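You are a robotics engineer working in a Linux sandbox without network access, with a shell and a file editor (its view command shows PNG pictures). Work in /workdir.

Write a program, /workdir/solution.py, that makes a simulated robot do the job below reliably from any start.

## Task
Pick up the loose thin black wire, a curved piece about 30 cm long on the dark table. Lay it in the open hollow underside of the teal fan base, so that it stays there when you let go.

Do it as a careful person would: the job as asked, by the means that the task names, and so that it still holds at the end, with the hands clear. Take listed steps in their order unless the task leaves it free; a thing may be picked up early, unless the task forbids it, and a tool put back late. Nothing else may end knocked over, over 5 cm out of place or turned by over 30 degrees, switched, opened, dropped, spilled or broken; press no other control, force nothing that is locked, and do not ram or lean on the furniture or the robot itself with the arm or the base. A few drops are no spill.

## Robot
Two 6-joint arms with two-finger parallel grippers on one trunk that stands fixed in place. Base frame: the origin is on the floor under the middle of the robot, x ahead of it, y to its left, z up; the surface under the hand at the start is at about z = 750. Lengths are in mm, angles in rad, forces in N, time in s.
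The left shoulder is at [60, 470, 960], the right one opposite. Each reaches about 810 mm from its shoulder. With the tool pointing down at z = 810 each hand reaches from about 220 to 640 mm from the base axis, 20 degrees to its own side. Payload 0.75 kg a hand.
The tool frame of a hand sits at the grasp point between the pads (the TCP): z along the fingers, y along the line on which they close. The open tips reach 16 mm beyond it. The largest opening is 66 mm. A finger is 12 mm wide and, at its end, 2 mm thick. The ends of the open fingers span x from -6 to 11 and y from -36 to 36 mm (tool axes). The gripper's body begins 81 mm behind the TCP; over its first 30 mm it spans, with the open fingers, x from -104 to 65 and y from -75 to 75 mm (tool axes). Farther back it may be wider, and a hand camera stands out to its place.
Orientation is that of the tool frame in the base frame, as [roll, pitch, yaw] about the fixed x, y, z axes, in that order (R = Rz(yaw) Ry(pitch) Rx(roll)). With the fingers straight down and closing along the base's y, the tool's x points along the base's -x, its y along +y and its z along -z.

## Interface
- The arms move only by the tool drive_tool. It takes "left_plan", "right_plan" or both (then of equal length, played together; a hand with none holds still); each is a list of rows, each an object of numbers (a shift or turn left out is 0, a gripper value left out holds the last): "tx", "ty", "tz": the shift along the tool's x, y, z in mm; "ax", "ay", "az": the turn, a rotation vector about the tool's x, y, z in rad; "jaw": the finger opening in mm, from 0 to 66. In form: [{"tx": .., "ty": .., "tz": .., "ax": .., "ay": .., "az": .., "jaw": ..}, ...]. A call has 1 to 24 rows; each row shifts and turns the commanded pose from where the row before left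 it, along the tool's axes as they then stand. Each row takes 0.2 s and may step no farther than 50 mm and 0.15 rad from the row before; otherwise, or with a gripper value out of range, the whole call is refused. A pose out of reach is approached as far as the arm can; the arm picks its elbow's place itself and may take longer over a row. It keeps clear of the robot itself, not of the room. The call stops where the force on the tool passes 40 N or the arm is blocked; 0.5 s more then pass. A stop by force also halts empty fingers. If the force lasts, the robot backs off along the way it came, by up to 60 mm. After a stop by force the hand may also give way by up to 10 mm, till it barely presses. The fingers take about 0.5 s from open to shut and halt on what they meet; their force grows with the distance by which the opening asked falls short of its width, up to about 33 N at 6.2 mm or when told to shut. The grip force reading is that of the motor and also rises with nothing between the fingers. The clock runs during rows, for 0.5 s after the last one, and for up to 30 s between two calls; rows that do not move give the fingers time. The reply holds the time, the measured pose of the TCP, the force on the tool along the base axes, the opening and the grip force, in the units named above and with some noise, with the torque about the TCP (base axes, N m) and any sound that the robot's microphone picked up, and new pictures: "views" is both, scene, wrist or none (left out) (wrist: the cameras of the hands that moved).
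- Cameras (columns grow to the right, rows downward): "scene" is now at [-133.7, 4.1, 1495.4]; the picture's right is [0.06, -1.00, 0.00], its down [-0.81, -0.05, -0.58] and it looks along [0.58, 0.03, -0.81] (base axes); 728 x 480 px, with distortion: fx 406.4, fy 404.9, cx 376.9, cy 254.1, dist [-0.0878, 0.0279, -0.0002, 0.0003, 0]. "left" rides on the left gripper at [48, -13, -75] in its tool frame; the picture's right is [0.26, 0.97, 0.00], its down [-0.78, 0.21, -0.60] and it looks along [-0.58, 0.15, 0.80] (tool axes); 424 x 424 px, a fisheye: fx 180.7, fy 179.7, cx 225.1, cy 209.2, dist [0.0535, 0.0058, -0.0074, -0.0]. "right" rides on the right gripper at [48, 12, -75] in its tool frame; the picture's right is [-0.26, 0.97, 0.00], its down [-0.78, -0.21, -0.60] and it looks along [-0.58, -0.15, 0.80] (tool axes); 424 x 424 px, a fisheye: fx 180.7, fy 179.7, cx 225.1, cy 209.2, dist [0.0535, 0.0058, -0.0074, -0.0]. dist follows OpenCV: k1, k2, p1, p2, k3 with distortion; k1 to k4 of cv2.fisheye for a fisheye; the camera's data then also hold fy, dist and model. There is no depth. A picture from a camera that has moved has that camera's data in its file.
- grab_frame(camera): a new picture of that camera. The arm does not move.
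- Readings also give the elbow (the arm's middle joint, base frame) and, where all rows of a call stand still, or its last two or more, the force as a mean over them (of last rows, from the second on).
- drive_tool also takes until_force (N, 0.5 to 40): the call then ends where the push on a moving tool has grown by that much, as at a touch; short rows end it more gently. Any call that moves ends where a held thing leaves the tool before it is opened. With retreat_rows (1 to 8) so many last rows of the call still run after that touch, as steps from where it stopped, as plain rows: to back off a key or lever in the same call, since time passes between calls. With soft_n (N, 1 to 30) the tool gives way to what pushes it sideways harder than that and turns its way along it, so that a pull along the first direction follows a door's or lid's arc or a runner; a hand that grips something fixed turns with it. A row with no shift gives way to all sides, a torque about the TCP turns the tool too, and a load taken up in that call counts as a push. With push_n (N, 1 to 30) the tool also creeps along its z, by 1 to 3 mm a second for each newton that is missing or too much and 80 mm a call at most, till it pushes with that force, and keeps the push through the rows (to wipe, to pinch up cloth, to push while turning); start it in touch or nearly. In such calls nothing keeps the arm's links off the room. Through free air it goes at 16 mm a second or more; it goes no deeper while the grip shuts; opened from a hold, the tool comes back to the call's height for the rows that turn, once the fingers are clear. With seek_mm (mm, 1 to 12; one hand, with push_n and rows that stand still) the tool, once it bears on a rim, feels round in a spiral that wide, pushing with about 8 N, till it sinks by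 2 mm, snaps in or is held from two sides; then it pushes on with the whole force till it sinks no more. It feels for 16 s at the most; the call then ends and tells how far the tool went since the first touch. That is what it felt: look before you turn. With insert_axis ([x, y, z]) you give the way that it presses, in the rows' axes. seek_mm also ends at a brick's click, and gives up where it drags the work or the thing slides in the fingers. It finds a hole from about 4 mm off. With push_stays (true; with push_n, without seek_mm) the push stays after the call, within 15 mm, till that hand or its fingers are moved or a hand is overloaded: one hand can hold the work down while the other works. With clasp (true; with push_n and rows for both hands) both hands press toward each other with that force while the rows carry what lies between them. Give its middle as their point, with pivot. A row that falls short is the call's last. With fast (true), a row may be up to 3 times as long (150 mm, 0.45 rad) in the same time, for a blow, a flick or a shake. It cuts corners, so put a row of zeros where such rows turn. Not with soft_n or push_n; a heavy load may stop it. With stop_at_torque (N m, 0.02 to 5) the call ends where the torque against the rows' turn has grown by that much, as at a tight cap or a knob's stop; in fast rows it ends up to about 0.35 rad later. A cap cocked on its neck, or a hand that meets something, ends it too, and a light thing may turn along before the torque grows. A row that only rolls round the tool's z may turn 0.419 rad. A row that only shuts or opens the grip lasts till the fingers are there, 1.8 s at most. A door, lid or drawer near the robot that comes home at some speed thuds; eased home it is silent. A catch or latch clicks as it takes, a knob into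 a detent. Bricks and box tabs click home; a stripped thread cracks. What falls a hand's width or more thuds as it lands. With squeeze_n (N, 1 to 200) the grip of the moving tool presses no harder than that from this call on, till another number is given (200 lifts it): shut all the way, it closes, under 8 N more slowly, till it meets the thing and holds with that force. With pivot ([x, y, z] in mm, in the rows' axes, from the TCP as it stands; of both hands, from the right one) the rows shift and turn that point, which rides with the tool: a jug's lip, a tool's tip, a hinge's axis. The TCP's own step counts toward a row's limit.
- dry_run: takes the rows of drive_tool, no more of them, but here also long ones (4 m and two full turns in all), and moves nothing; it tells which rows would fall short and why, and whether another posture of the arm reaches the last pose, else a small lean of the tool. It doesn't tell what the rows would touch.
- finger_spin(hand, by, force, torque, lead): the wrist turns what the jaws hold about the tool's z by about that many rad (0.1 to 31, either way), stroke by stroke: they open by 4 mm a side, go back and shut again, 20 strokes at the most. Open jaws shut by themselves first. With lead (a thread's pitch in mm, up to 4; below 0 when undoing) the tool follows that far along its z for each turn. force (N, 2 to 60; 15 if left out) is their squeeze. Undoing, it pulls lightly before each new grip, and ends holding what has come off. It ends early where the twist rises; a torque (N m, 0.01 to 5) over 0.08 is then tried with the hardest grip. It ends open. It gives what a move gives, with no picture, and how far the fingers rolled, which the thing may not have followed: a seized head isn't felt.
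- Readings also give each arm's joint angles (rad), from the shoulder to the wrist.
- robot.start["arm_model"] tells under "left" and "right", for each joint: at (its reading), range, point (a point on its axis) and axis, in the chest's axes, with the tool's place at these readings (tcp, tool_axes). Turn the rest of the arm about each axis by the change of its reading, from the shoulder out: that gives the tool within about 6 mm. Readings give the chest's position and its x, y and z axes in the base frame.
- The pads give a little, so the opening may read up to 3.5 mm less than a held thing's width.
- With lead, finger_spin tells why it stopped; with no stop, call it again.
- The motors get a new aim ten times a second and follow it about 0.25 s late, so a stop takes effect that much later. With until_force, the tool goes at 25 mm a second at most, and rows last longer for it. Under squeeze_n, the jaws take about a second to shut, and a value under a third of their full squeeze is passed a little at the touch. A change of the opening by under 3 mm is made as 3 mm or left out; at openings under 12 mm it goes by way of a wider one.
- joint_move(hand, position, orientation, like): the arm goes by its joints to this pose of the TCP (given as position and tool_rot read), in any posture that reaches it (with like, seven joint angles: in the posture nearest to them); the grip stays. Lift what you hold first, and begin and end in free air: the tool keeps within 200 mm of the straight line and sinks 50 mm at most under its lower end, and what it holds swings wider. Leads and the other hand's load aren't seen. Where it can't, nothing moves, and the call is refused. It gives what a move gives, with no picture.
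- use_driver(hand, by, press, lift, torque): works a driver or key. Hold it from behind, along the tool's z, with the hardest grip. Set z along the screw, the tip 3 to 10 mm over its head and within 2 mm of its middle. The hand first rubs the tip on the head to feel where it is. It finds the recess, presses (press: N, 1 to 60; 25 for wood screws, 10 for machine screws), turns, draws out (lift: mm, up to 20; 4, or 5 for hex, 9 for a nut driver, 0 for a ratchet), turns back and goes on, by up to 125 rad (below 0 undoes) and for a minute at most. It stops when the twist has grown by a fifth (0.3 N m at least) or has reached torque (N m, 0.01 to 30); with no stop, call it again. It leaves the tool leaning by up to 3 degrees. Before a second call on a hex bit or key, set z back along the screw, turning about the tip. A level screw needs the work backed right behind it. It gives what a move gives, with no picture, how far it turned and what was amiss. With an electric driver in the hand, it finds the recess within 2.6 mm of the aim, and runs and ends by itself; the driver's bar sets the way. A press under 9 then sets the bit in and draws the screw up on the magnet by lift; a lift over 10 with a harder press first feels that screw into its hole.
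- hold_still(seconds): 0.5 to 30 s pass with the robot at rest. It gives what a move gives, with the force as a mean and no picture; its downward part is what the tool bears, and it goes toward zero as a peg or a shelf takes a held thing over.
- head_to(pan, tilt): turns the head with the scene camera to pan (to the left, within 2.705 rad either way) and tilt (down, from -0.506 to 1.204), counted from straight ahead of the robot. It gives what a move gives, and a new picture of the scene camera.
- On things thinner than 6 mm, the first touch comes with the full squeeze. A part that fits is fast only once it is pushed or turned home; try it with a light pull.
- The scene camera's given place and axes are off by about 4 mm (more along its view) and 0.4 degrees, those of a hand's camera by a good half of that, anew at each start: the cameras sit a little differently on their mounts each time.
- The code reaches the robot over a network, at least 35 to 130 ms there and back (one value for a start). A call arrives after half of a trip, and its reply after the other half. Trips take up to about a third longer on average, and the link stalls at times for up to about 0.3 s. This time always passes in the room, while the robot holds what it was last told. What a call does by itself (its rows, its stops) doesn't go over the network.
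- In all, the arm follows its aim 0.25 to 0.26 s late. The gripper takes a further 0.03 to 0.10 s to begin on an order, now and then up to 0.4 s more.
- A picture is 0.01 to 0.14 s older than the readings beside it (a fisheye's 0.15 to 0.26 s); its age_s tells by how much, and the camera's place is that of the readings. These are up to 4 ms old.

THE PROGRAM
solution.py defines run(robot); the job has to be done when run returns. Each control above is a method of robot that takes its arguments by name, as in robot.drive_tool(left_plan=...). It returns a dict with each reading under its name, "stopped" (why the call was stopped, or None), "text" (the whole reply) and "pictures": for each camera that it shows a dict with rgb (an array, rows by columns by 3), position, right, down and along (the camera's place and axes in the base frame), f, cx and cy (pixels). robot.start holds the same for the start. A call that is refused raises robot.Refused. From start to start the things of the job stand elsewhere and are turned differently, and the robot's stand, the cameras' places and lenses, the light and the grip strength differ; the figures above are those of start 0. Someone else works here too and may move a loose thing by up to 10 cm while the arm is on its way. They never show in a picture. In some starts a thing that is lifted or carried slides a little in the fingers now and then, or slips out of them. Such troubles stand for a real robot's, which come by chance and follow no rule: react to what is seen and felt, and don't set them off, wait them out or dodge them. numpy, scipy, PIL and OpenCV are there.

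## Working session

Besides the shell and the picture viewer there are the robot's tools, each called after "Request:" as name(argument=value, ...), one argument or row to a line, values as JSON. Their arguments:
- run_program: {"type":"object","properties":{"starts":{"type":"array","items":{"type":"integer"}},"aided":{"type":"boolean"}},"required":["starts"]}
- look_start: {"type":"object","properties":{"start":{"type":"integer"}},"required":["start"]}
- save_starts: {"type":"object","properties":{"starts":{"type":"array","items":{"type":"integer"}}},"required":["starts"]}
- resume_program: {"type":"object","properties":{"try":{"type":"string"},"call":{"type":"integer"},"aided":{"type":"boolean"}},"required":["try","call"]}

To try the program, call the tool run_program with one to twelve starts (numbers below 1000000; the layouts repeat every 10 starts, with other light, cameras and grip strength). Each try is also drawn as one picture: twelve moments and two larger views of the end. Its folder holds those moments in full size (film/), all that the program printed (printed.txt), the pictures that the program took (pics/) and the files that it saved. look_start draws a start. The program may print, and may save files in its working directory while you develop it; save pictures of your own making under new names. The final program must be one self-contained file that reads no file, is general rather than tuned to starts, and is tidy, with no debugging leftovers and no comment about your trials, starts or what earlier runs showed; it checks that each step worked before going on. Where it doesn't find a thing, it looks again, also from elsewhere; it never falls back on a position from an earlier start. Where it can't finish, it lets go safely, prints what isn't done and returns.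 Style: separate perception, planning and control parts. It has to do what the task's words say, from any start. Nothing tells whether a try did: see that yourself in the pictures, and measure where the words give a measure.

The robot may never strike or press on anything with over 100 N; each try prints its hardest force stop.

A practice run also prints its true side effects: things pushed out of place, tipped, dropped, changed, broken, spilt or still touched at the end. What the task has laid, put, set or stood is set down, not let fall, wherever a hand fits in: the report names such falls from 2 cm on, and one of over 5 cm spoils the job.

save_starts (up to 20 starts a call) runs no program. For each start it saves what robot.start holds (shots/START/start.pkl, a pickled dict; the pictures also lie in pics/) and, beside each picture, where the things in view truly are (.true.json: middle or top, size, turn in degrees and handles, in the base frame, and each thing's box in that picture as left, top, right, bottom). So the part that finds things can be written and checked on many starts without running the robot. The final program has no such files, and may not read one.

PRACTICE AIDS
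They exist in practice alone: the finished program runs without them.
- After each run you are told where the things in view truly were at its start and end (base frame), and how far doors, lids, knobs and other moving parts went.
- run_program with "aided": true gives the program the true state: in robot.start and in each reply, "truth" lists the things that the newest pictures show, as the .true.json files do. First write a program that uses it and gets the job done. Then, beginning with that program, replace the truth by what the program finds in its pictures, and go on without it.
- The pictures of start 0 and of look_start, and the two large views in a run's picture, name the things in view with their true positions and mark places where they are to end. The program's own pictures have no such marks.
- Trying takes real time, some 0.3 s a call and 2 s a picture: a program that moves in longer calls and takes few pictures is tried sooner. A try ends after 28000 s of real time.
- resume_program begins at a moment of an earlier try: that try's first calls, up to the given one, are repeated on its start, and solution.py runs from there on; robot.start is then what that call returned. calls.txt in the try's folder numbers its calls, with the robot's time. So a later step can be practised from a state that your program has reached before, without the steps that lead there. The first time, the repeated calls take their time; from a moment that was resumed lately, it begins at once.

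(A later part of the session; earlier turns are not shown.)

```bash
cd /workdir; cat src/c_wire.py src/d_more.py src/f_control.py
```

```text
# ---- The wire ------------------------------------------------------------------------

def line_kernels(count=16, length=3.5):
    """For each direction: a short line segment as a filter, and the unit step across it."""
    rows, columns = np.mgrid[-9:10, -9:10]
    for angle in np.arange(count) * np.pi / count:
        c, s = np.cos(angle), np.sin(angle)
        kernel = np.exp(-0.5 * (((columns * c + rows * s) / length) ** 2
                                + ((rows * c - columns * s) / 0.6) ** 2))
        yield (kernel / kernel.sum()).astype(np.float32), np.array([-s, c])


def shifted(image, step):
    move = np.array([[1, 0, -step[0]], [0, 1, -step[1]]], np.float32)
    return cv2.warpAffine(image, move, image.shape[1::-1], borderMode=cv2.BORDER_REPLICATE)


def dark_ridges(grey, ground, flank=3.0, length=3.5):
    """The crests of thin dark lines that have ground on both sides. Returns for each pixel how
    much darker than its brighter-lit sides it is (as a logarithm; 0 off a crest), and the
    scatter of that figure on bare ground."""
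    level = np.log(grey + 5.0)
    ground = ground.astype(np.float32)
    contrast = np.zeros_like(level)
    crest = np.zeros(level.shape, bool)
    for kernel, across in line_kernels(length=length):
        line = cv2.filter2D(level, -1, kernel)
        sides = shifted(line, flank * across), shifted(line, -flank * across)
        depth = np.minimum(*sides) - line - 0.5 * np.abs(sides[0] - sides[1])
        on_ground = np.minimum(shifted(ground, (flank + 1) * across), shifted(ground, -(flank + 1) * across))
        better = (depth > contrast) & (on_ground > 0.5)
        lowest = (line <= shifted(line, across)) & (line <= shifted(line, -across))
        contrast[better], crest[better] = depth[better], lowest[better]
    bare = ground > 0
    ripple = (line - 0.5 * (sides[0] + sides[1]))[bare]
    noise = 1.48 * np.median(np.abs(ripple)) if bare.any() else 1.0
    return contrast * crest, noise


def without_rules(contrast, weak, length):
    """Wipe out the long straight lines: they are edges and seams of the furniture."""
    crests = cv2.dilate((contrast > 1.5 * weak).astype(np.uint8), np.ones((2, 2), np.uint8))
    rules = cv2.HoughLinesP(crests, 1, np.pi / 720, int(0.8 * length), minLineLength=length, maxLineGap=4)
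    contrast = contrast.copy()
    for x0, y0, x1, y1 in [] if rules is None else rules.reshape(-1, 4).tolist():
        cv2.line(contrast, (x0, y0), (x1, y1), 0.0, 5)
    return contrast


def strands(contrast, weak, strong, gap):
    """Group crest pixels into strands. Yields (pixels, longest path through them, contrast)."""
    labels, count = ndimage.label(contrast > weak, np.ones((3, 3)))
    sizes = np.bincount(labels.ravel(), minlength=count + 1)
    peaks = np.bincount(labels[contrast > strong], minlength=count + 1)
    rows, columns = np.nonzero(((sizes >= 6) & (peaks > 0))[labels] & (labels > 0))
    if len(rows) < 2:
        return
    pixels = np.column_stack([columns, rows]).astype(float)
    pairs = cKDTree(pixels).query_pairs(gap, output_type="ndarray")
    steps = np.linalg.norm(pixels[pairs[:, 0]] - pixels[pairs[:, 1]], axis=1)
    graph = sparse.csr_matrix((steps ** 1.5, pairs.T), shape=(len(pixels),) * 2)
    count, group = csgraph.connected_components(graph, directed=False)
    for members in (np.flatnonzero(group == g) for g in range(count)):
        if len(members) < 10:
            continue
        far = members[csgraph.dijkstra(graph, False, members[0])[members].argmax()]
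        distance, before = csgraph.dijkstra(graph, False, far, return_predecessors=True)
        path = [members[distance[members].argmax()]]
        while path[-1] != far:
            path.append(before[path[-1]])
        line = ndimage.gaussian_filter1d(pixels[path], 2.0, axis=0, mode="nearest")
        yield pixels[members], line, float(np.mean(contrast[rows[members], columns[members]]))


def length_of(line):
    return float(np.linalg.norm(np.diff(line, axis=0), axis=1).sum())


# line: its course from end to end; points: all that is seen of it; worth: how much of its length
# lies on open table, which tells it from the seams and shadows of other things.
Wire = namedtuple("Wire", "line points contrast worth")


def table_ground(rgb, valid):
    """Where a plan view shows the dark table top, and where it is also bare all round."""
    smooth = cv2.medianBlur(rgb.astype(np.uint8), 9).astype(np.float32) + 5.0
    level = np.log(smooth.mean(2))
    warmth = np.log(smooth[..., 0] / smooth[..., 2])
    green = np.log(smooth[..., 1] / np.sqrt(smooth[..., 0] * smooth[..., 2]))
    ground = valid & (np.abs(warmth) < 0.5) & (np.abs(green) < 0.15)
    if ground.sum() < 200:
        return ground, ground
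    usual = np.median(level[ground])
    ground &= (level < usual + 0.55) & (level > usual - 0.9)
    glint = np.log(cv2.GaussianBlur(rgb.max(2), (0, 0), 0.8) + 5.0) - np.log(smooth.max(2))
    disc = cv2.getStructuringElement(cv2.MORPH_ELLIPSE, (13, 13))
    uneven = cv2.morphologyEx(level, cv2.MORPH_GRADIENT, disc) > 0.3
    flaws = valid & (~ground | (glint > 0.1 + 4.5 * np.median(np.abs(glint[ground]))))
    return ground, ~uneven & (cv2.dilate(flaws.astype(np.uint8), disc) == 0)


def heading_out(line):
    """The direction in which a line runs out at its last point."""
    return unit(line[-1] - line[max(len(line) - 6, 0)])


def joined(wires, gap):
    """Join strands that continue one another: a glint hides a short stretch of the wire."""
    wires = list(wires)
    while True:
        links = []
        for (i, first), (j, second) in combinations(enumerate(wires), 2):
            if max(first.contrast, second.contrast) > 2.2 * min(first.contrast, second.contrast):
                continue
            for a, b in product((first.line, first.line[::-1]), (second.line, second.line[::-1])):
                jump = b[-1] - a[-1]
                distance = np.linalg.norm(jump)
                in_line = min(heading_out(a) @ jump, -heading_out(b) @ jump) > 0.85 * distance - 2.0
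                if distance < gap and in_line and heading_out(a) @ heading_out(b) < -0.5:
                    links.append((distance, i, j, np.vstack([a, b[::-1]])))
        if not links:
            return wires
        _, i, j, line = min(links, key=lambda link: link[0])
        second, first = wires.pop(j), wires.pop(i)
        contrast = np.average([first.contrast, second.contrast], weights=[len(first.line), len(second.line)])
        wires.append(Wire(resample(line, 3.0), np.vstack([first.points, second.points]), contrast,
                          first.worth + second.worth))


def wires_on_table(view, low, high, cell):
    """Thin dark strands on the table between two corners, the most wire-like first.
    They are sought in a plan view with this cell size."""
    plan = grid(np.arange(low[0], high[0], cell), [0], [TABLE_Z + 1.0])[None] \
        + grid([0], np.arange(low[1], high[1], cell), [0])[:, None]
    pixels = view.project(plan).astype(np.float32)
    rgb = cv2.remap(view.rgb, pixels, None, cv2.INTER_CUBIC).clip(0, 255)
    valid = cv2.erode(cv2.remap(view.clear, pixels, None, cv2.INTER_NEAREST), np.ones((3, 3))) > 0
    ground, bare = table_ground(rgb, valid)
    contrast, noise = dark_ridges(rgb.mean(2), ground)

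    def lift(cells):
        return np.column_stack([np.asarray(low[:2]) + cell * cells, np.full(len(cells), TABLE_Z + 1.0)])

    weak = max(2.2 * noise, 0.03)
    wires = []
    for cells, line, depth in strands(without_rules(contrast * valid, weak, 230.0 / cell), weak, 1.7 * weak, 6.0):
        line = resample(lift(line), 3.0)
        length = length_of(line)
        bow = np.linalg.svd(line - line.mean(0), compute_uv=False)[1] / np.sqrt(len(line))
        if bow < 0.004 * length or length > 1.4 * WIRE_LENGTH:
            continue        # an edge or a seam of the table
        on_bare = bare[cells[:, 1].astype(int), cells[:, 0].astype(int)].mean()
        bushy = cell * len(cells) > 2.6 * length
        wires.append(Wire(line, lift(cells), depth, length * on_bare * (0.4 if bushy else 1.0)))
    return sorted(joined(wires, 32.0), key=lambda wire: -wire.worth * min(wire.contrast, 0.15))


def distance_to(wire, points):
    """How near a strand comes to these points, seen from above."""
    return cKDTree(wire.line[:, :2]).query(np.asarray(points)[:, :2])[0].min()


def likeness(wire):
    """How sure a strand is to be the wire: seams and scratches are fainter."""
    return min(wire.worth, 150.0) * (min(wire.contrast, 0.16) - 0.05)


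def is_plain(wire):
    return likeness(wire) > 5.5 and wire.contrast > 0.095


def likely_course(view, wires):
    """Where the wire may run on the table: the best strand, the like strands near it, and their
    ends carried on where they pass out of view. None if no strand is like a wire."""
    if not wires or wires[0].worth < 45.0 or wires[0].contrast < 0.07:
        return None
    best = wires[0]
    lines = [wire.line for wire in wires if wire.worth > 30.0 and wire.contrast > 0.65 * best.contrast
             and distance_to(wire, best.line) < 130.0]
    missing = np.clip(WIRE_LENGTH - sum(map(length_of, lines)), 0.0, 120.0)
    onward = [end[-1] + np.linspace(0.0, 0.6 * missing, 8)[:, None] * heading_out(end)
              for line in lines for end in (line, line[::-1])
              if not view.shows(end[-1:] + 15.0 * heading_out(end))[0]]
    return np.vstack(lines + onward)


def wire_shift(view, wire, place, reach, cell):
    """How far a view shows the traced wire from where it was taken to lie at this place.
    None if the view does not show that wire there."""
    found = [near.points for near in wires_on_table(view, place - reach - 20.0, place + reach + 20.0, cell)
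             if near.contrast > 0.4 * wire.contrast]
    distance = np.linalg.norm(wire.line - place, axis=1)
    expected = wire.line[(distance < reach) & view.shows(wire.line)]
    if not found or len(expected) < 10:
        return None
    found = np.vstack(found)
    tree, shift = cKDTree(found), np.zeros(3)
    distance = np.linalg.norm(expected - place, axis=1)
    for tolerance in (20.0, 14.0, 9.0, 6.0, 6.0):
        gap, index = tree.query(expected + shift)
        weight = (gap < tolerance) / (100.0 + distance ** 2)
        if not weight.any():
            return None
        shift = np.average(found[index] - expected, axis=0, weights=weight)
    return shift if np.mean(gap < 4.0 + 0.06 * distance) > 0.6 else None


def strand_at_tip(grey, pixel):
    """How plainly a thin dark strand starts at a fingertip in a picture of the hand's own camera:
    its mean contrast along the best track away from the tip."""
    half = 56
    column, row = np.round(pixel).astype(int)
    grey = grey[row - half:row + half, column - half:column + half]
    ridges = np.maximum(*(dark_ridges(grey, np.ones_like(grey), flank)[0] for flank in (3.0, 5.0)))
    rows = ndimage.maximum_filter1d(np.minimum(ridges, 0.2), 2, axis=1)[half - 8:half - 44:-1]
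    best = np.where(np.abs(np.arange(2 * half) - half) < 14, 0.0, -np.inf)
    for line in rows:
        best = ndimage.maximum_filter1d(best, 3) + line
    return best.max() / len(rows)


def darkened(before, after):
    """A grey picture of what is dark in the second of two views from one place, and was not
    in the first. The arm may have crept by a few pixels between them."""
    darkest = ndimage.minimum_filter(cv2.GaussianBlur(before.rgb.mean(2), (0, 0), 0.8), 7)
    return 100.0 * np.minimum((after.rgb.mean(2) + 10.0) / (darkest + 10.0), 1.0)


def view_past(picture, bodies):
    """A view with the robot's own parts marked as hiding the room."""
    view = View(picture)
    for corners in bodies:
        ahead = (corners - view.position) @ view.axes[2]
        if ahead.max() > 20.0:
            view.hide(corners)
    return view


def hand_offset(view, base, tip):
    """How the hand truly stands to the fan base, against its readings, from its own camera:
    a shift and a turn about the fingertips. None if the picture does not confirm the base."""
    def posed(x):
        return view.moved(tip, x[:3], Rotation.from_rotvec(x[3:] / 100.0).as_matrix()), base

    prior = np.array([0.15, 0.15, 0.25, 0.35, 0.35, 0.35])
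    x, in_view, match = fit_contour(posed, np.zeros(6), prior, (22, 14, 8, 5, 3))
    if in_view < 0.3 or match < 0.65 or np.linalg.norm(x[:3]) > 35.0 or np.linalg.norm(x[3:]) > 16.0:
        return None
    return x[:3], Rotation.from_rotvec(x[3:] / 100.0).as_matrix()


# ======================================================================================
# Control
# ======================================================================================

TRAVEL_HEIGHT = 260.0
SIGHT_OPENING = 34.0         # the hand's camera sees the wire between the fingers
TOUCH_OPENING = 18.0         # both fingertips get down to the table even if the hand is a little askew
PINCH_OPENING = 1.35         # a full squeeze can press the wire into a pad, where it then clings
RELEASE_OPENING = 16.0
FIRM, EMPTY, SHUT = 0.9, 0.35, 12.0      # grip forces in N


class Setback(Exception):
    """A step has failed. The job can be taken up again."""


class Slip(Setback):
    """The wire has left the fingers."""


class NotDone(Exception):
    """The job cannot go on."""


class Rig:
    """The robot with its newest readings, and its cameras."""

    def __init__(self, robot):
        self.robot = robot
        self.readings = dict(robot.start)
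        self.arms = {hand: Arm(self, hand) for hand in ("left", "right")}

    def call(self, control, **arguments):
        reply = getattr(self.robot, control)(**arguments)
        self.readings.update(reply)
        return reply

    def look(self, camera):
        """A new view, with the robot's own parts masked."""
        picture = self.call("grab_frame", camera=camera)["pictures"][camera]
        bodies = []
        for hand, arm in self.arms.items():
            bodies += arm.finger_corners() + (arm.own_corners() if hand == camera else arm.link_corners())
        shoulder = self.arms["left"].kinematics.shoulder
        bodies += [grid([-300, shoulder[0] + PLATE_AHEAD], [y, y + 100], [shoulder[2] - PLATE_BELOW])
                   for y in range(-700, 700, 100)]
        return view_past(picture, bodies)

    def face(self, place):
        """Turn the head toward a place on the table."""
        x, y, z = np.array([*place[:2], TABLE_Z]) - self.robot.start["pictures"]["scene"]["position"]
        self.call("head_to", pan=float(np.arctan2(y, x)),
                  tilt=float(np.clip(np.arctan2(-z, np.hypot(x, y)), 0.3, 1.15)))


class Arm:
    """Moves one hand through poses."""

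    def __init__(self, rig, hand):
        self.rig, self.hand = rig, hand
        self.kinematics = Kinematics(rig.readings, hand)
        tcp, axes = self.frame()
        own_view = view_past(rig.readings["pictures"][hand], self.finger_corners() + self.own_corners())
        self.eye = own_view.moved(tcp, -tcp, axes.T)

    def reading(self, name):
        return np.array(self.rig.readings[f"{self.hand}_{name}"], float)

    def frame(self):
        return self.reading("position"), Rotation.from_euler("xyz", self.reading("tool_rot")).as_matrix()

    def pose(self):
        return self.kinematics.pose_of(*self.frame())

    def finger_corners(self):
        tcp, axes = self.frame()
        return [tcp + corners @ axes.T for corners in finger_bodies(float(self.reading("width")))]

    def own_corners(self):
        """What of the hand, apart from the fingers, shows in its own camera."""
        tcp, axes = self.frame()
        return [tcp + grid([-110, 20], [y, y + 50], [-110, -62]) @ axes.T for y in (-75, -25, 25)]

    def link_corners(self):
        """The hand and the arm's links as other cameras see them."""
        tcp, axes = self.frame()
        cube = grid([-48, 48], [-48, 48], [-48, 48])
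        shoulder, elbow = self.kinematics.shoulder, self.reading("elbow")
        wrist = tcp - self.kinematics.hand * axes[:, 2]
        return ([tcp + grid(*(box + [-8, 8])) @ axes.T for box, _ in HAND[3:]]
                + [np.vstack([cube + elbow, cube + wrist]), np.vstack([cube + elbow, cube + shoulder]),
                   shoulder + grid([-110, 110], [-110, 110], [-PLATE_BELOW, 30])])

    def drive(self, rows, **options):
        """Returns why the call was stopped, or None."""
        return self.rig.call("drive_tool", **{f"{self.hand}_plan": rows}, **options)["stopped"]

    def rows_through(self, poses):
        tcps, axes = tool_frames(np.vstack([self.pose(), poses]))
        rows = []
        for k in range(len(poses)):
            shift = (tcps[k + 1] - tcps[k]) @ axes[k]
            spin = Rotation.from_matrix(axes[k].T @ axes[k + 1]).as_rotvec()
            rows.append(dict(zip(("tx", "ty", "tz", "ax", "ay", "az"), map(float, [*shift, *spin]))))
        return rows

    def can_pass(self, goals):
        """Whether the arm can go through these poses, clear of the robot's own body."""
        poses = between(np.vstack([self.pose(), goals[:-1]]), np.array(goals), 6).reshape(-1, 6)
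        return "fall short" not in self.rig.robot.dry_run(**{f"{self.hand}_plan": self.rows_through(poses)})["text"]

    def move(self, goal, step=30.0, turn=0.11, within=25.0, jaw=None, stops=0):
        """Go straight to a pose. The soft joints fall short of a command, so the rest of the way
        is sent again. More than the given number of stops, or staying far off, is a setback."""
        for _ in range(5 + stops):
            here = self.pose()
            count = 1 + int(max(np.linalg.norm(goal[:3] - here[:3]) / step, np.linalg.norm(goal[3:] - here[3:]) / turn))
            rows = self.rows_through(between(here, goal, count)[:24])
            if jaw is not None:
                rows[0]["jaw"], jaw = float(jaw), None
            stopped = self.drive(rows)
            if stopped and "left the tool" in stopped:      # also told when the fingers only settle
                if self.squeeze() < EMPTY:
                    raise Slip("the wire slipped out of the fingers")
            elif stopped:
                stops -= 1
                if stops < 0:
                    raise Setback(f"the {self.hand} arm was stopped ({stopped})")
            off = self.pose() - goal
            if np.linalg.norm(off[:3]) < within and np.linalg.norm(off[3:]) < 0.04 + within / 200.0:
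                return
        if np.linalg.norm(off[:3]) > within + 20.0:
            raise Setback(f"the {self.hand} hand did not reach its goal")

    def at_height(self, height, pose=None):
        pose = np.array(self.pose() if pose is None else pose)
        pose[2] = TABLE_Z + height
        return pose

    def travel(self, goal, jaw=None):
        """Take the hand to a pose by way of a height that clears everything on the table."""
        height = max(TRAVEL_HEIGHT, goal[2] - TABLE_Z)
        if self.pose()[2] < TABLE_Z + TRAVEL_HEIGHT - 25.0:
            self.move(self.at_height(TRAVEL_HEIGHT), within=40.0, stops=2)
        self.move(self.at_height(height, goal), step=38.0, turn=0.13, within=40.0, jaw=jaw, stops=1)
        if goal[2] < TABLE_Z + height:
            self.move(goal)

    def park(self, height=310.0):
        """Take the hand out of the head camera's view of the table."""
        shoulder = self.kinematics.shoulder
        rest = np.array([shoulder[0] + 300.0, 1.05 * shoulder[1], TABLE_Z + height, 0.0, 0.0, 0.0])
        if np.linalg.norm(self.pose()[:3] - rest[:3]) > 70.0:
            self.travel(rest)

    def open_to(self, opening):
        for _ in range(3):
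            self.drive([{"jaw": float(opening)}] + [{}] * 3)
            if self.reading("width") > opening - 5.0:
                return
        raise NotDone("the fingers do not open")

    def shut(self):
        self.drive([{"jaw": 0.0}] * 4)

    def touch_table(self):
        """Feel down along the fingers; False if they meet something else or nothing.
        The joints' friction can end a call early."""
        for _ in range(4):
            before = self.pose()[2]
            touched = self.drive([{"tz": 3.0}] * 8, until_force=4.0)
            height = self.pose()[2]
            if touched and (height < TABLE_Z + 3.0 or before - height < 2.0):
                return height < TABLE_Z + 10.0
        return False

    def pinch(self):
        """Close the fingers on the wire; False if it is not between them. They stop up to a
        millimetre off what is asked, so they close anew until they press it."""
        for opening in np.linspace(11.0, 7.0, 7):
            self.drive([{"jaw": PINCH_OPENING}] * 4)
            width, force = self.reading("width"), self.reading("grip_force")
            if force > SHUT and width < 0.5:
                self.shut()
                return True
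            if force < FIRM and width < PINCH_OPENING - 0.25:
                return False
            if force > FIRM and (width < 2.2 or opening < 9.0):      # two strands are thicker
                return True
            self.drive([{"jaw": float(opening)}] * 3)
        return False

    def squeeze(self):
        """The mean force of the grip, which is next to nothing when a light pinch is empty."""
        forces = []
        for _ in range(3):
            shut = self.reading("grip_force") > SHUT and self.reading("width") < 0.5
            self.drive([{"jaw": 0.0} if shut else {}])
            forces.append(self.reading("grip_force"))
        return np.mean(forces)

    def strand_at_tips(self, grey):
        """How plainly this picture of its own camera shows a strand at either fingertip."""
        reach = float(self.reading("width")) / 2.0
        return max(strand_at_tip(grey, self.eye.project([6.0, y, TIP])) for y in (-reach, reach))
```

View /workdir/tmp/m.png

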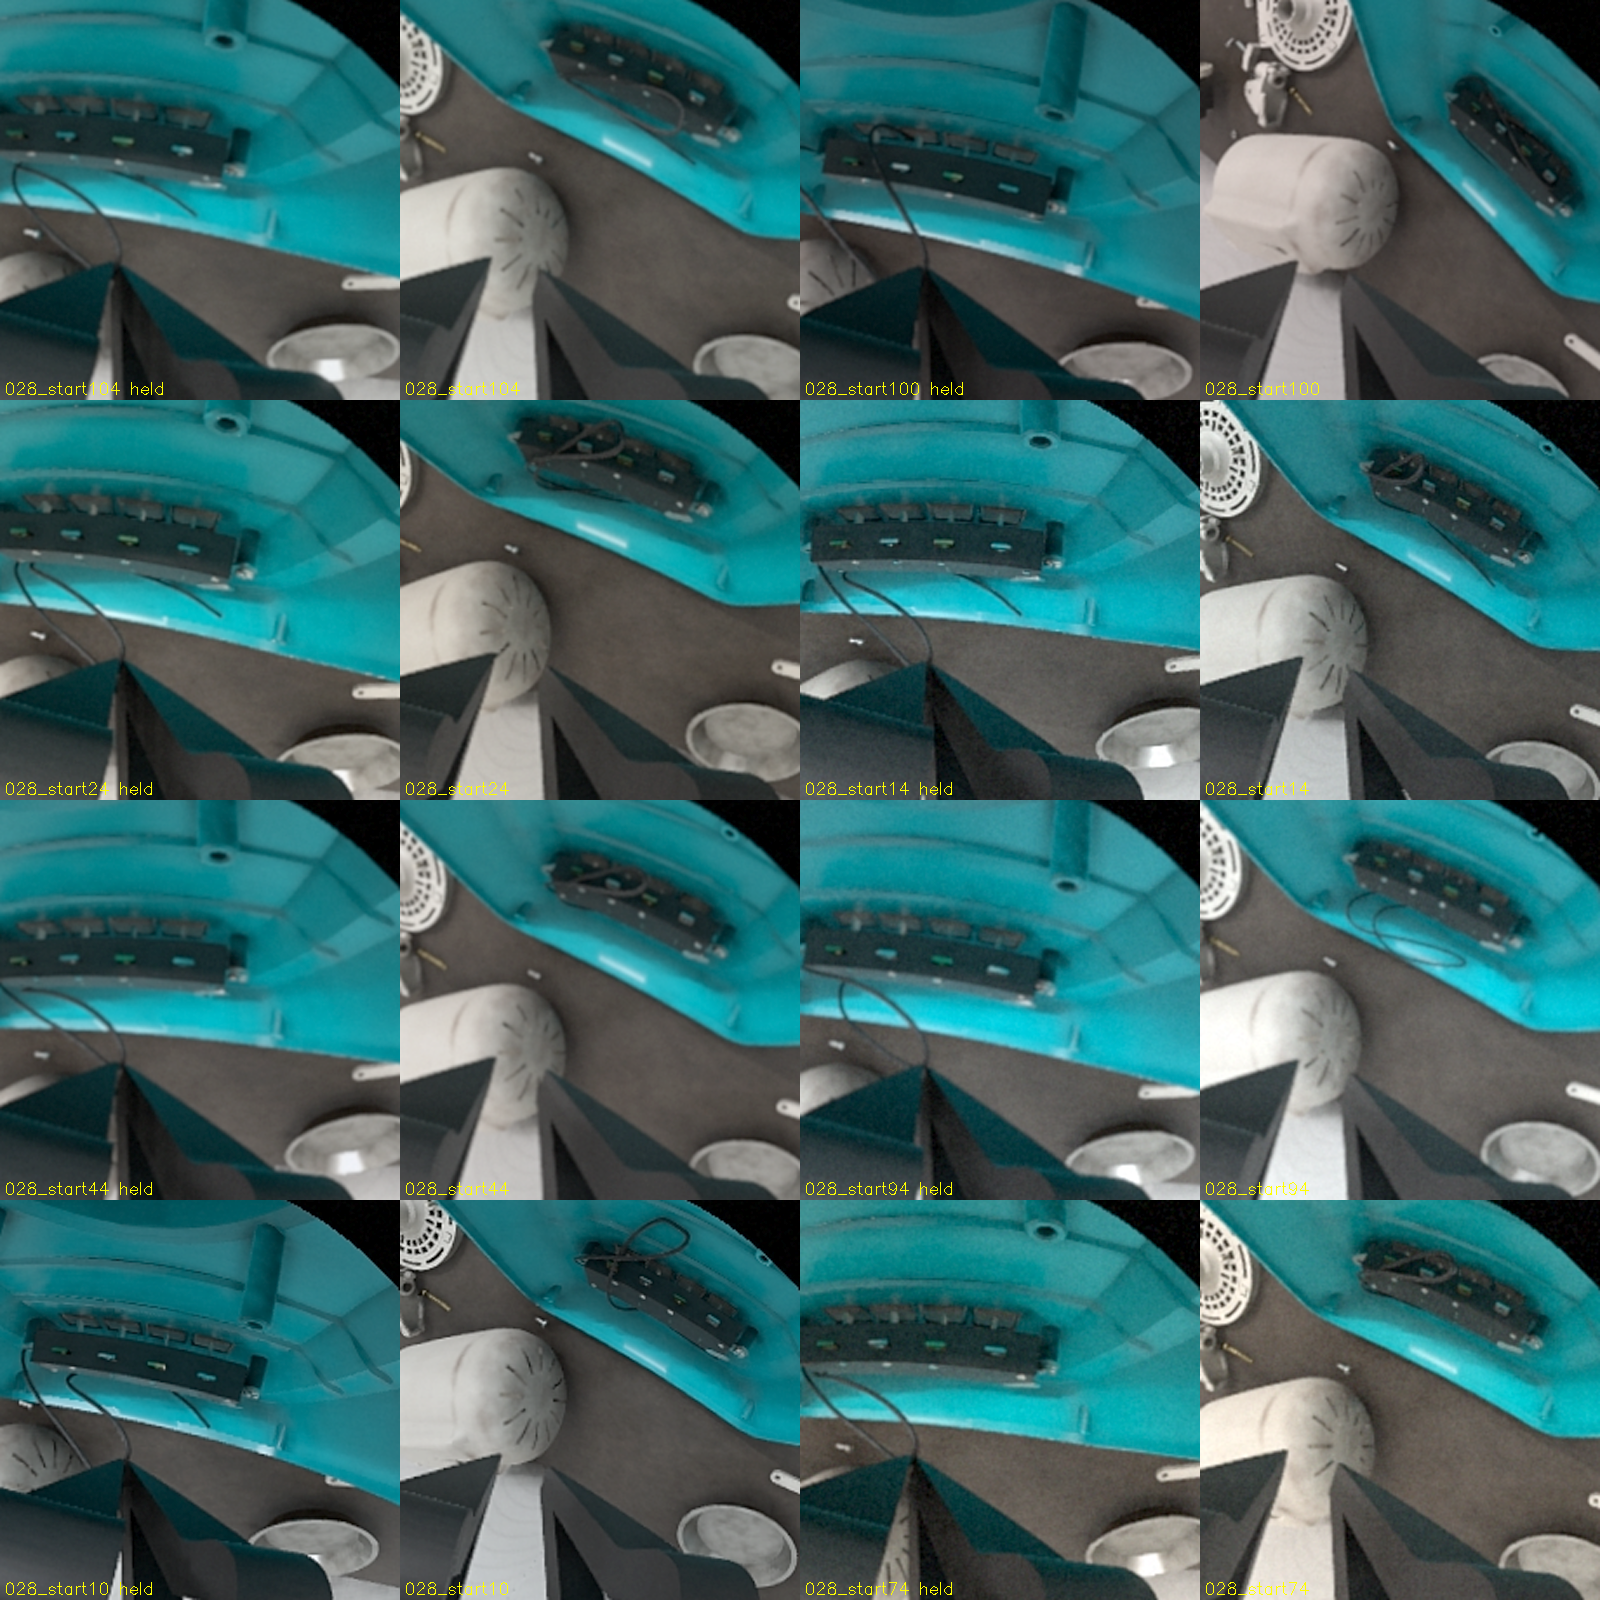

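```bash
cd /workdir; cat tmp/dev.py; cat tmp/build.sh; for d in runs/028_*; do echo == $d; grep -E "OFFSET|Trying|PLAN" $d/printed.txt | cut -c1-200; done
```

```text
# ---- DEV hooks
import sys as _sys
_n=[0];_T={};_print=print;_log=open('log.txt','w',buffering=1)
def print(*a):
    _print(*a,file=_log)
    if str(a[0]).startswith(('Not done','Trying')): _print(*a)
def show(view,wires,base,extra=None):
    im=(255*(view.rgb/255)**.7).astype(np.uint8);im[view.clear==0]=(im[view.clear==0]*[.6,.6,1]).astype(np.uint8)
    for k,w in enumerate(wires[:4]): cv2.polylines(im,[(view.project(w.line)+[3,3]).astype(np.int32)],False,(255,0,0) if k==0 else (255,255,0),1)
    if base is not None:
        for a in view.project(base.place(base_contour(view,base)[0])): cv2.circle(im,tuple(np.clip(a,-999,999).astype(int)),1,(255,0,255),-1)
    _n[0]+=1;cv2.imwrite(f'dbg{_n[0]:02d}.png',im[...,::-1])
    if wires: print('WIRES',_n[0],[f"{length_of(w.line):.0f}/{w.worth:.0f}/{w.contrast:.2f}" for w in wires[:4]])
_call=Rig.call
def _logged(self,control,**a):
    r=_call(self,control,**a)
    for t in (self.robot.start.get('truth') or [])+(r.get('truth') or []):
        if t['name']=='fan base': _T['b']=t
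    if control=='drive_tool':
        h='left' if 'left_plan' in a else 'right'
        print(f"  t={r['time_s']:.1f} {h[0]} n={len(a[h+'_plan'])} {np.round(self.arms[h].pose(),2).tolist()} F={r[h+'_ft_force']} w={r[h+'_width']} g={r[h+'_grip_force']}",('STOP '+r['stopped']) if r['stopped'] else '',[l for l in r['text'].split('\n') if 'sound' in l or 'heard' in l or 'short' in l] or '')
    if control=='grab_frame':
        _T['k']=_T.get('k',0)+1
        import pickle
        pickle.dump(({k:v for k,v in self.readings.items() if k not in('pictures','text')},r['pictures'],r.get('truth')),open(f"look{_T['k']:02d}.pkl",'wb'))
        for t in r.get('truth') or []:
            if t['name']=='black wire' and 'b' in _T:
                b=_T['b'];Q=Rotation.from_euler('z',b['yaw'],degrees=True).as_matrix();f=lambda P:np.round((np.array(P)-[*b['centre'][:2],750])@Q).astype(int).tolist()
                print('TRUE look',_T['k'],a['camera'],t['centre'],'local',f(t['centre']),f(t['corners']),t['top_z']-750,'base',b['centre'],b['yaw'])
    return r
Rig.call=_logged
def _wrap(cls,name,after=None,before=None):
    old=getattr(cls,name)
    def new(self,*a,**k):
        if before: before(self,*a)
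        r=old(self,*a,**k)
        if after: after(self,r,*a)
        return r
    setattr(cls,name,new)
_wrap(Job,'choose_grip',lambda s,g,*a:print('GRIP',np.round(g.pose,2),g[1:],s.tail_costs))
_wrap(Arm,'squeeze',lambda s,r:print('squeeze',s.reading('width'),r))
_wrap(Arm,'strand_at_tips',lambda s,r,*a:print('CHECK tips',round(r,3)))
_wrap(Arm,'open_to',None,lambda s,o:o==RELEASE_OPENING and s.rig.look(s.hand))
_hand_offset=hand_offset
def hand_offset(*a):
    o=_hand_offset(*a)
    print("OFFSET", o and (np.round(o[0], 1), np.round(Rotation.from_matrix(o[1]).as_rotvec(degrees=True), 1)))
    return o
cd /workdir; cat src/[a-g]_*.py > solution.py; [ "$1" = final ] || cat tmp/dev.py >> solution.py; python3 -m py_compile solution.py
== runs/028_start10
== runs/028_start100
== runs/028_start104
== runs/028_start14
== runs/028_start20
== runs/028_start24
Trying again: the fan base is not where it was seen.
== runs/028_start44
== runs/028_start50
== runs/028_start54
== runs/028_start74
== runs/028_start84
== runs/028_start94
Trying again: the fingertips do not get down to the table.
```

```bash
cd /workdir; ls runs/028_start24 runs/028_start24/pics; cat tmp/t21.py; cat tmp/pairs.py; cat tmp/ends.py
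```

```text
runs/028_start24:
calls.txt
film
film.png
log.txt
look01.pkl
look02.pkl
look03.pkl
look04.pkl
look05.pkl
look06.pkl
look07.pkl
look08.pkl
look09.pkl
look10.pkl
look11.pkl
look12.pkl
look13.pkl
look14.pkl
look15.pkl
look16.pkl
look17.pkl
look18.pkl
pics
printed.txt
solution.py

runs/028_start24/pics:
000_left.json
000_left.png
000_right.json
000_right.png
000_scene.json
000_scene.png
002_scene.json
002_scene.png
003_scene.json
003_scene.png
004_scene.json
004_scene.png
005_scene.json
005_scene.png
008_left.json
008_left.png
017_scene.json
017_scene.png
019_left.json
019_left.png
021_left.json
021_left.png
040_left.json
040_left.png
054_scene.json
054_scene.png
061_left.json
061_left.png
068_left.json
068_left.png
078_scene.json
078_scene.png
079_scene.json
079_scene.png
083_left.json
083_left.png
090_left.json
090_left.png
102_left.json
102_left.png
110_left.json
110_left.png
112_left.json
112_left.png
113_left.json
113_left.png
120_scene.json
120_scene.png
import sys,glob,pickle,numpy as np
from scipy.spatial.transform import Rotation
B={0:(562,151,-7),1:(535,103,172),2:(474,188,-176),3:(547,140,-176),4:(544,145,-11),5:(481,188,166),6:(476,138,-7),7:(428,46,83),8:(473,180,-89),9:(516,193,3)}
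for d in sys.argv[1:]:
    b=B[int(d[-1])];Q=Rotation.from_euler('z',b[2],degrees=True).as_matrix();f=lambda P:np.round((np.array(P)-[b[0],b[1],750])@Q).astype(int).tolist()
    print(d[5:],[l.split('(np')[1][8:13]+l.split('), ')[1][:2] for l in open(d+'/log.txt') if l.startswith('GRIP')][-1:])
    was=False
    for fn in sorted(glob.glob(d+'/look*.pkl')):
        r,p,t=pickle.load(open(fn,'rb'))
        if 'left' not in p: continue
        A=Rotation.from_euler('xyz',r['left_tool_rot']).as_matrix();tip=np.array(r['left_position'])+16*A[:,2]
        w=[x for x in t or [] if x['name']=='black wire']
        held=r['left_width']<5
        if w and (held and f(tip)[2]<300 or was and not held): print('   ','held' if held else 'free',f(tip),'mean',f(w[0]['centre']),f(w[0]['corners']),round(w[0]['top_z']-750))
        was=held
"""For dev runs: the hand's view just before the first opening over the hollow, and the next one."""
import sys,glob,pickle,cv2,numpy as np
tiles=[]
for d in sys.argv[1:]:
    L=[pickle.load(open(f,'rb')) for f in sorted(glob.glob(d+'/look*.pkl'))]
    L=[l for l in L if 'left' in l[1]]
    k=[i for i in range(1,len(L)) if L[i-1][0]['left_width']<5 and L[i][0]['left_width']>10 and L[i][0]['left_position'][0]>480]
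    if not k: continue
    for i in (k[0]-1,k[0]):
        im=np.array(L[i][1]['left']['rgb'])[20:250,160:390,::-1]
        im=cv2.resize(im,(400,400),interpolation=cv2.INTER_CUBIC);im=(255*(im/255.)**.75).astype(np.uint8)
        cv2.putText(im,d[5:]+(' held' if i<k[0] else ''),(4,394),0,.55,(0,255,255),1);tiles.append(im)
while len(tiles)%4: tiles.append(np.zeros_like(tiles[0]))
cv2.imwrite('tmp/m.png',np.vstack([np.hstack(tiles[i:i+4]) for i in range(0,len(tiles),4)]))
"""Montage of the last hand view and last head view of each try of a run, cropped round the fan base."""
import sys,glob,json,os,cv2,numpy as np
sys.path.insert(0,'/workdir')
import importlib.util
spec=importlib.util.spec_from_file_location('s','/workdir/tmp/final_v1.py');S=importlib.util.module_from_spec(spec);spec.loader.exec_module(S)
B={0:(562,151,-7),1:(535,103,172),2:(474,188,-176),3:(547,140,-176),4:(544,145,-11),5:(481,188,166),6:(476,138,-7),7:(428,46,83),8:(473,180,-89),9:(516,193,3)}
def load(f):
    j=json.load(open(f[:-4]+'.json'));j['rgb']=cv2.imread(f)[...,::-1];return S.View(j)
def crop(f,base,n=400):
    v=load(f);p=v.project(base.place(S.RIM));p=p[(p>0).all(1)&(p<v.rgb.shape[1::-1]).all(1)]
    if len(p)<3: return np.zeros((n,n,3),np.uint8)
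    c=(p.min(0)+p.max(0))/2;h=max((p.max(0)-p.min(0)).max()*0.6,40)
    M=np.array([[n/2/h,0,n/2-c[0]*n/2/h],[0,n/2/h,n/2-c[1]*n/2/h]])
    im=cv2.warpAffine(v.rgb,M,(n,n),flags=cv2.INTER_CUBIC).clip(0,255)
    return (255*(im/255)**.75).astype(np.uint8)[...,::-1].copy()
if __name__=='__main__':
    tiles=[]
    for d in sorted(glob.glob(f'runs/{sys.argv[1]}_start*')):
        s=int(d.split('start')[-1]);b=B[s%10];base=S.Base(b[0],b[1],np.radians(b[2]))
        if len(sys.argv)>2 and str(s) not in sys.argv[2:]: continue
        fs=[sorted(glob.glob(d+'/pics/*_left.png'))[-1]]
        if np.cos(base.yaw)<0.5: fs=[sorted(glob.glob(d+'/pics/*_scene.png'))[-1]]+fs
        for f in fs:
            t=crop(f,base);cv2.putText(t,f'{s} {os.path.basename(f)[:-4]}',(4,16),0,.55,(0,255,255),1);tiles.append(t)
    while len(tiles)%4: tiles.append(np.zeros_like(tiles[0]))
    cv2.imwrite('tmp/m.png',np.vstack([np.hstack(tiles[i:i+4]) for i in range(0,len(tiles),4)]))
```

```bash
cd /workdir; export OMP_NUM_THREADS=1 OPENBLAS_NUM_THREADS=1; for d in runs/028_*; do echo == $d; grep -E "OFFSET" $d/log.txt | cut -c1-200; done; grep -n -E "OFFSET|TRUE look" runs/028_start24/log.txt | cut -c1-160; sed -n 1,400p runs/028_start24/log.txt | grep -B3 OFFSET | cut -c1-200
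```

```text
== runs/028_start10
OFFSET None
OFFSET (array([-2. ,  2.2, -1.4]), array([ 0.6,  0.1, -0.5]))
== runs/028_start100
OFFSET None
OFFSET None
OFFSET (array([-5.5, -0.6, -2.4]), array([ 0.6, -0.9, -0.1]))
== runs/028_start104
OFFSET (array([-0.2,  1.1, -3.8]), array([0.7, 0.9, 0.1]))
OFFSET (array([-0.4, -1.6, -2.9]), array([ 0.5,  0.2, -0.1]))
== runs/028_start14
OFFSET (array([-4.7, 11.3, -3.9]), array([ 0.8,  1.6, -0.1]))
OFFSET (array([-6.1,  7.5, -2. ]), array([0.6, 1. , 0.2]))
== runs/028_start20
OFFSET None
OFFSET (array([-1.3, -1. , -1.4]), array([-0.3, -0.3, -0.6]))
== runs/028_start24
OFFSET (array([-2. , 10.4, -2.4]), array([0.9, 0. , 0.9]))
OFFSET None
OFFSET (array([-2.6, 12.5, -1.9]), array([0.4, 0.3, 0.9]))
OFFSET (array([ 0.4,  6.4, -1.2]), array([ 0.5, -0.4,  0.7]))
== runs/028_start44
OFFSET (array([-3.5, 14.7, -7.1]), array([0.7, 1.5, 0.2]))
OFFSET (array([-5.1,  8.7, -3.9]), array([0.8, 0.8, 0.6]))
== runs/028_start50
OFFSET None
OFFSET None
OFFSET (array([-0.2,  0.8, -0.3]), array([ 0.5, -1.2,  0.1]))
== runs/028_start54
OFFSET (array([-1.5, 18.8, -7.7]), array([ 1.4,  1.6, -0.1]))
OFFSET (array([-1.5, 12.7, -7.1]), array([0.4, 1.4, 0.2]))
== runs/028_start74
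OFFSET (array([-1.5,  9.9, -6.3]), array([ 0.9,  1. , -0.1]))
OFFSET (array([-4.8,  7.1, -5.3]), array([0.4, 0.4, 0.1]))
== runs/028_start84
OFFSET None
OFFSET (array([-4.2,  7.3, -3.4]), array([0.6, 0.6, 0.5]))
== runs/028_start94
OFFSET (array([-4.1,  5.8, -5.8]), array([ 0.7,  1.2, -0.1]))
OFFSET (array([-5.3,  2.5, -3.9]), array([ 0.6,  0.5, -0. ]))
2:TRUE look 1 scene [250.0, 233.0, 751.0] local [-305, 30, 1] [[-269, 178, 1], [-269, 178, 1], [-325, -53, 1], [-245, -54, 1]] 2.0 base [544.0, 145.0, 785.0] -1
3:TRUE look 2 scene [250.0, 233.0, 751.0] local [-305, 30, 1] [[-269, 178, 1], [-269, 178, 1], [-325, -53, 1], [-245, -54, 1]] 2.0 base [544.0, 145.0, 785.0] -1
6:TRUE look 3 left [250.0, 233.0, 751.0] local [-305, 30, 1] [[-269, 178, 1], [-269, 178, 1], [-325, -53, 1], [-245, -54, 1]] 2.0 base [544.0, 145.0, 785.0] -11
11:TRUE look 4 scene [250.0, 233.0, 751.0] local [-305, 30, 1] [[-269, 178, 1], [-269, 178, 1], [-325, -53, 1], [-245, -54, 1]] 2.0 base [544.0, 145.0, 785.0] -
13:TRUE look 5 left [250.0, 233.0, 751.0] local [-305, 30, 1] [[-269, 178, 1], [-269, 178, 1], [-325, -53, 1], [-245, -54, 1]] 2.0 base [544.0, 145.0, 785.0] -1
15:TRUE look 6 left [250.0, 233.0, 751.0] local [-305, 30, 1] [[-269, 178, 1], [-269, 178, 1], [-325, -53, 1], [-245, -54, 1]] 2.0 base [544.0, 145.0, 785.0] -1
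31:TRUE look 7 left [253.0, 233.0, 751.0] local [-302, 31, 1] [[-267, 178, 1], [-267, 178, 1], [-328, -49, 1], [-245, -55, 1]] 2.0 base [544.0, 145.0, 785.0] -1
43:TRUE look 8 scene [251.0, 267.0, 1010.0] local [-311, 64, 260] [[-291, 96, 209], [-297, 94, 235], [-330, 51, 239], [-292, 25, 167]] 337.0 base [544.0, 145.0,
50:TRUE look 9 left [627.0, 131.0, 986.0] local [84, 2, 236] [[96, 32, 145], [69, 8, 305], [71, 1, 261], [95, -8, 223]] 316.0 base [544.0, 145.0, 785.0] -11.0
55:OFFSET (array([-2. , 10.4, -2.4]), array([0.9, 0. , 0.9]))
58:TRUE look 10 left [662.0, 120.0, 919.0] local [121, -2, 169] [[128, 40, 83], [128, 40, 83], [110, -8, 197], [130, -11, 161]] 250.0 base [544.0, 145.0, 785.0]
63:OFFSET None
69:TRUE look 11 scene [341.0, 491.0, 1037.0] local [-265, 301, 287] [[-249, 306, 361], [-268, 337, 192], [-285, 300, 237], [-258, 291, 273]] 366.0 base [544.0, 
72:TRUE look 12 left [627.0, 133.0, 991.0] local [84, 4, 241] [[87, 37, 150], [87, 37, 150], [75, 0, 270], [91, -6, 230]] 322.0 base [544.0, 145.0, 785.0] -11.0
77:OFFSET (array([-2.6, 12.5, -1.9]), array([0.4, 0.3, 0.9]))
80:TRUE look 13 left [664.0, 120.0, 914.0] local [123, -2, 164] [[126, 41, 78], [126, 41, 78], [108, -5, 234], [130, -10, 155]] 245.0 base [544.0, 145.0, 785.0]
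85:OFFSET (array([ 0.4,  6.4, -1.2]), array([ 0.5, -0.4,  0.7]))
92:TRUE look 14 left [648.0, 108.0, 784.0] local [109, -16, 34] [[123, 42, 25], [123, 42, 25], [103, -47, 33], [106, -48, 22]] 79.0 base [544.0, 145.0, 785.0] -
99:TRUE look 15 left [639.0, 109.0, 781.0] local [100, -17, 31] [[120, -29, 9], [95, 40, 14], [62, 1, 62], [106, -48, 29]] 68.0 base [544.0, 145.0, 785.0] -11.0
101:TRUE look 16 left [639.0, 109.0, 781.0] local [100, -17, 31] [[120, -29, 9], [95, 40, 14], [62, 1, 62], [106, -48, 29]] 68.0 base [544.0, 145.0, 785.0] -11.
103:TRUE look 17 left [639.0, 109.0, 781.0] local [100, -17, 31] [[120, -29, 9], [95, 40, 14], [62, 1, 62], [106, -48, 29]] 68.0 base [544.0, 145.0, 785.0] -11.
109:TRUE look 18 scene [639.0, 109.0, 781.0] local [100, -17, 31] [[120, -29, 9], [95, 40, 14], [62, 1, 62], [106, -48, 29]] 68.0 base [544.0, 145.0, 785.0] -11
  t=87.5 l n=1 [620.86, 136.07, 1074.53, -0.74, 0.54, -0.22] F=[20.9, -10.4, 5.7] w=1.3 g=2.7  
  t=88.4 l n=1 [620.76, 135.97, 1074.63, -0.74, 0.54, -0.22] F=[20.0, -10.6, 3.9] w=1.3 g=2.8  
squeeze 1.3 2.433333333333333
OFFSET (array([-2. , 10.4, -2.4]), array([0.9, 0. , 0.9]))
--
  t=93.2 l n=1 [656.14, 120.33, 1004.1, -0.74, 0.6, -0.24] F=[-22.2, 8.8, -4.1] w=1.3 g=3.0  
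  t=94.0 l n=1 [656.34, 120.43, 1004.2, -0.74, 0.6, -0.24] F=[-19.7, 7.9, -3.5] w=1.3 g=1.9  
squeeze 1.3 2.3333333333333335
OFFSET None
--
  t=116.6 l n=1 [620.24, 135.58, 1080.28, -0.75, 0.54, -0.16] F=[19.4, -8.3, 4.6] w=1.3 g=2.1  
  t=117.5 l n=1 [620.14, 135.58, 1080.28, -0.75, 0.54, -0.16] F=[17.0, -7.5, 4.9] w=1.3 g=2.4  
squeeze 1.3 2.3000000000000003
OFFSET (array([-2.6, 12.5, -1.9]), array([0.4, 0.3, 0.9]))
--
  t=122.5 l n=1 [657.2, 118.42, 1002.45, -0.73, 0.6, -0.18] F=[-17.2, 7.1, -1.3] w=1.3 g=2.1  
  t=123.3 l n=1 [657.6, 118.22, 1002.35, -0.73, 0.6, -0.18] F=[-15.9, 7.3, -1.5] w=1.3 g=2.6  
squeeze 1.3 2.233333333333333
OFFSET (array([ 0.4,  6.4, -1.2]), array([ 0.5, -0.4,  0.7]))
```

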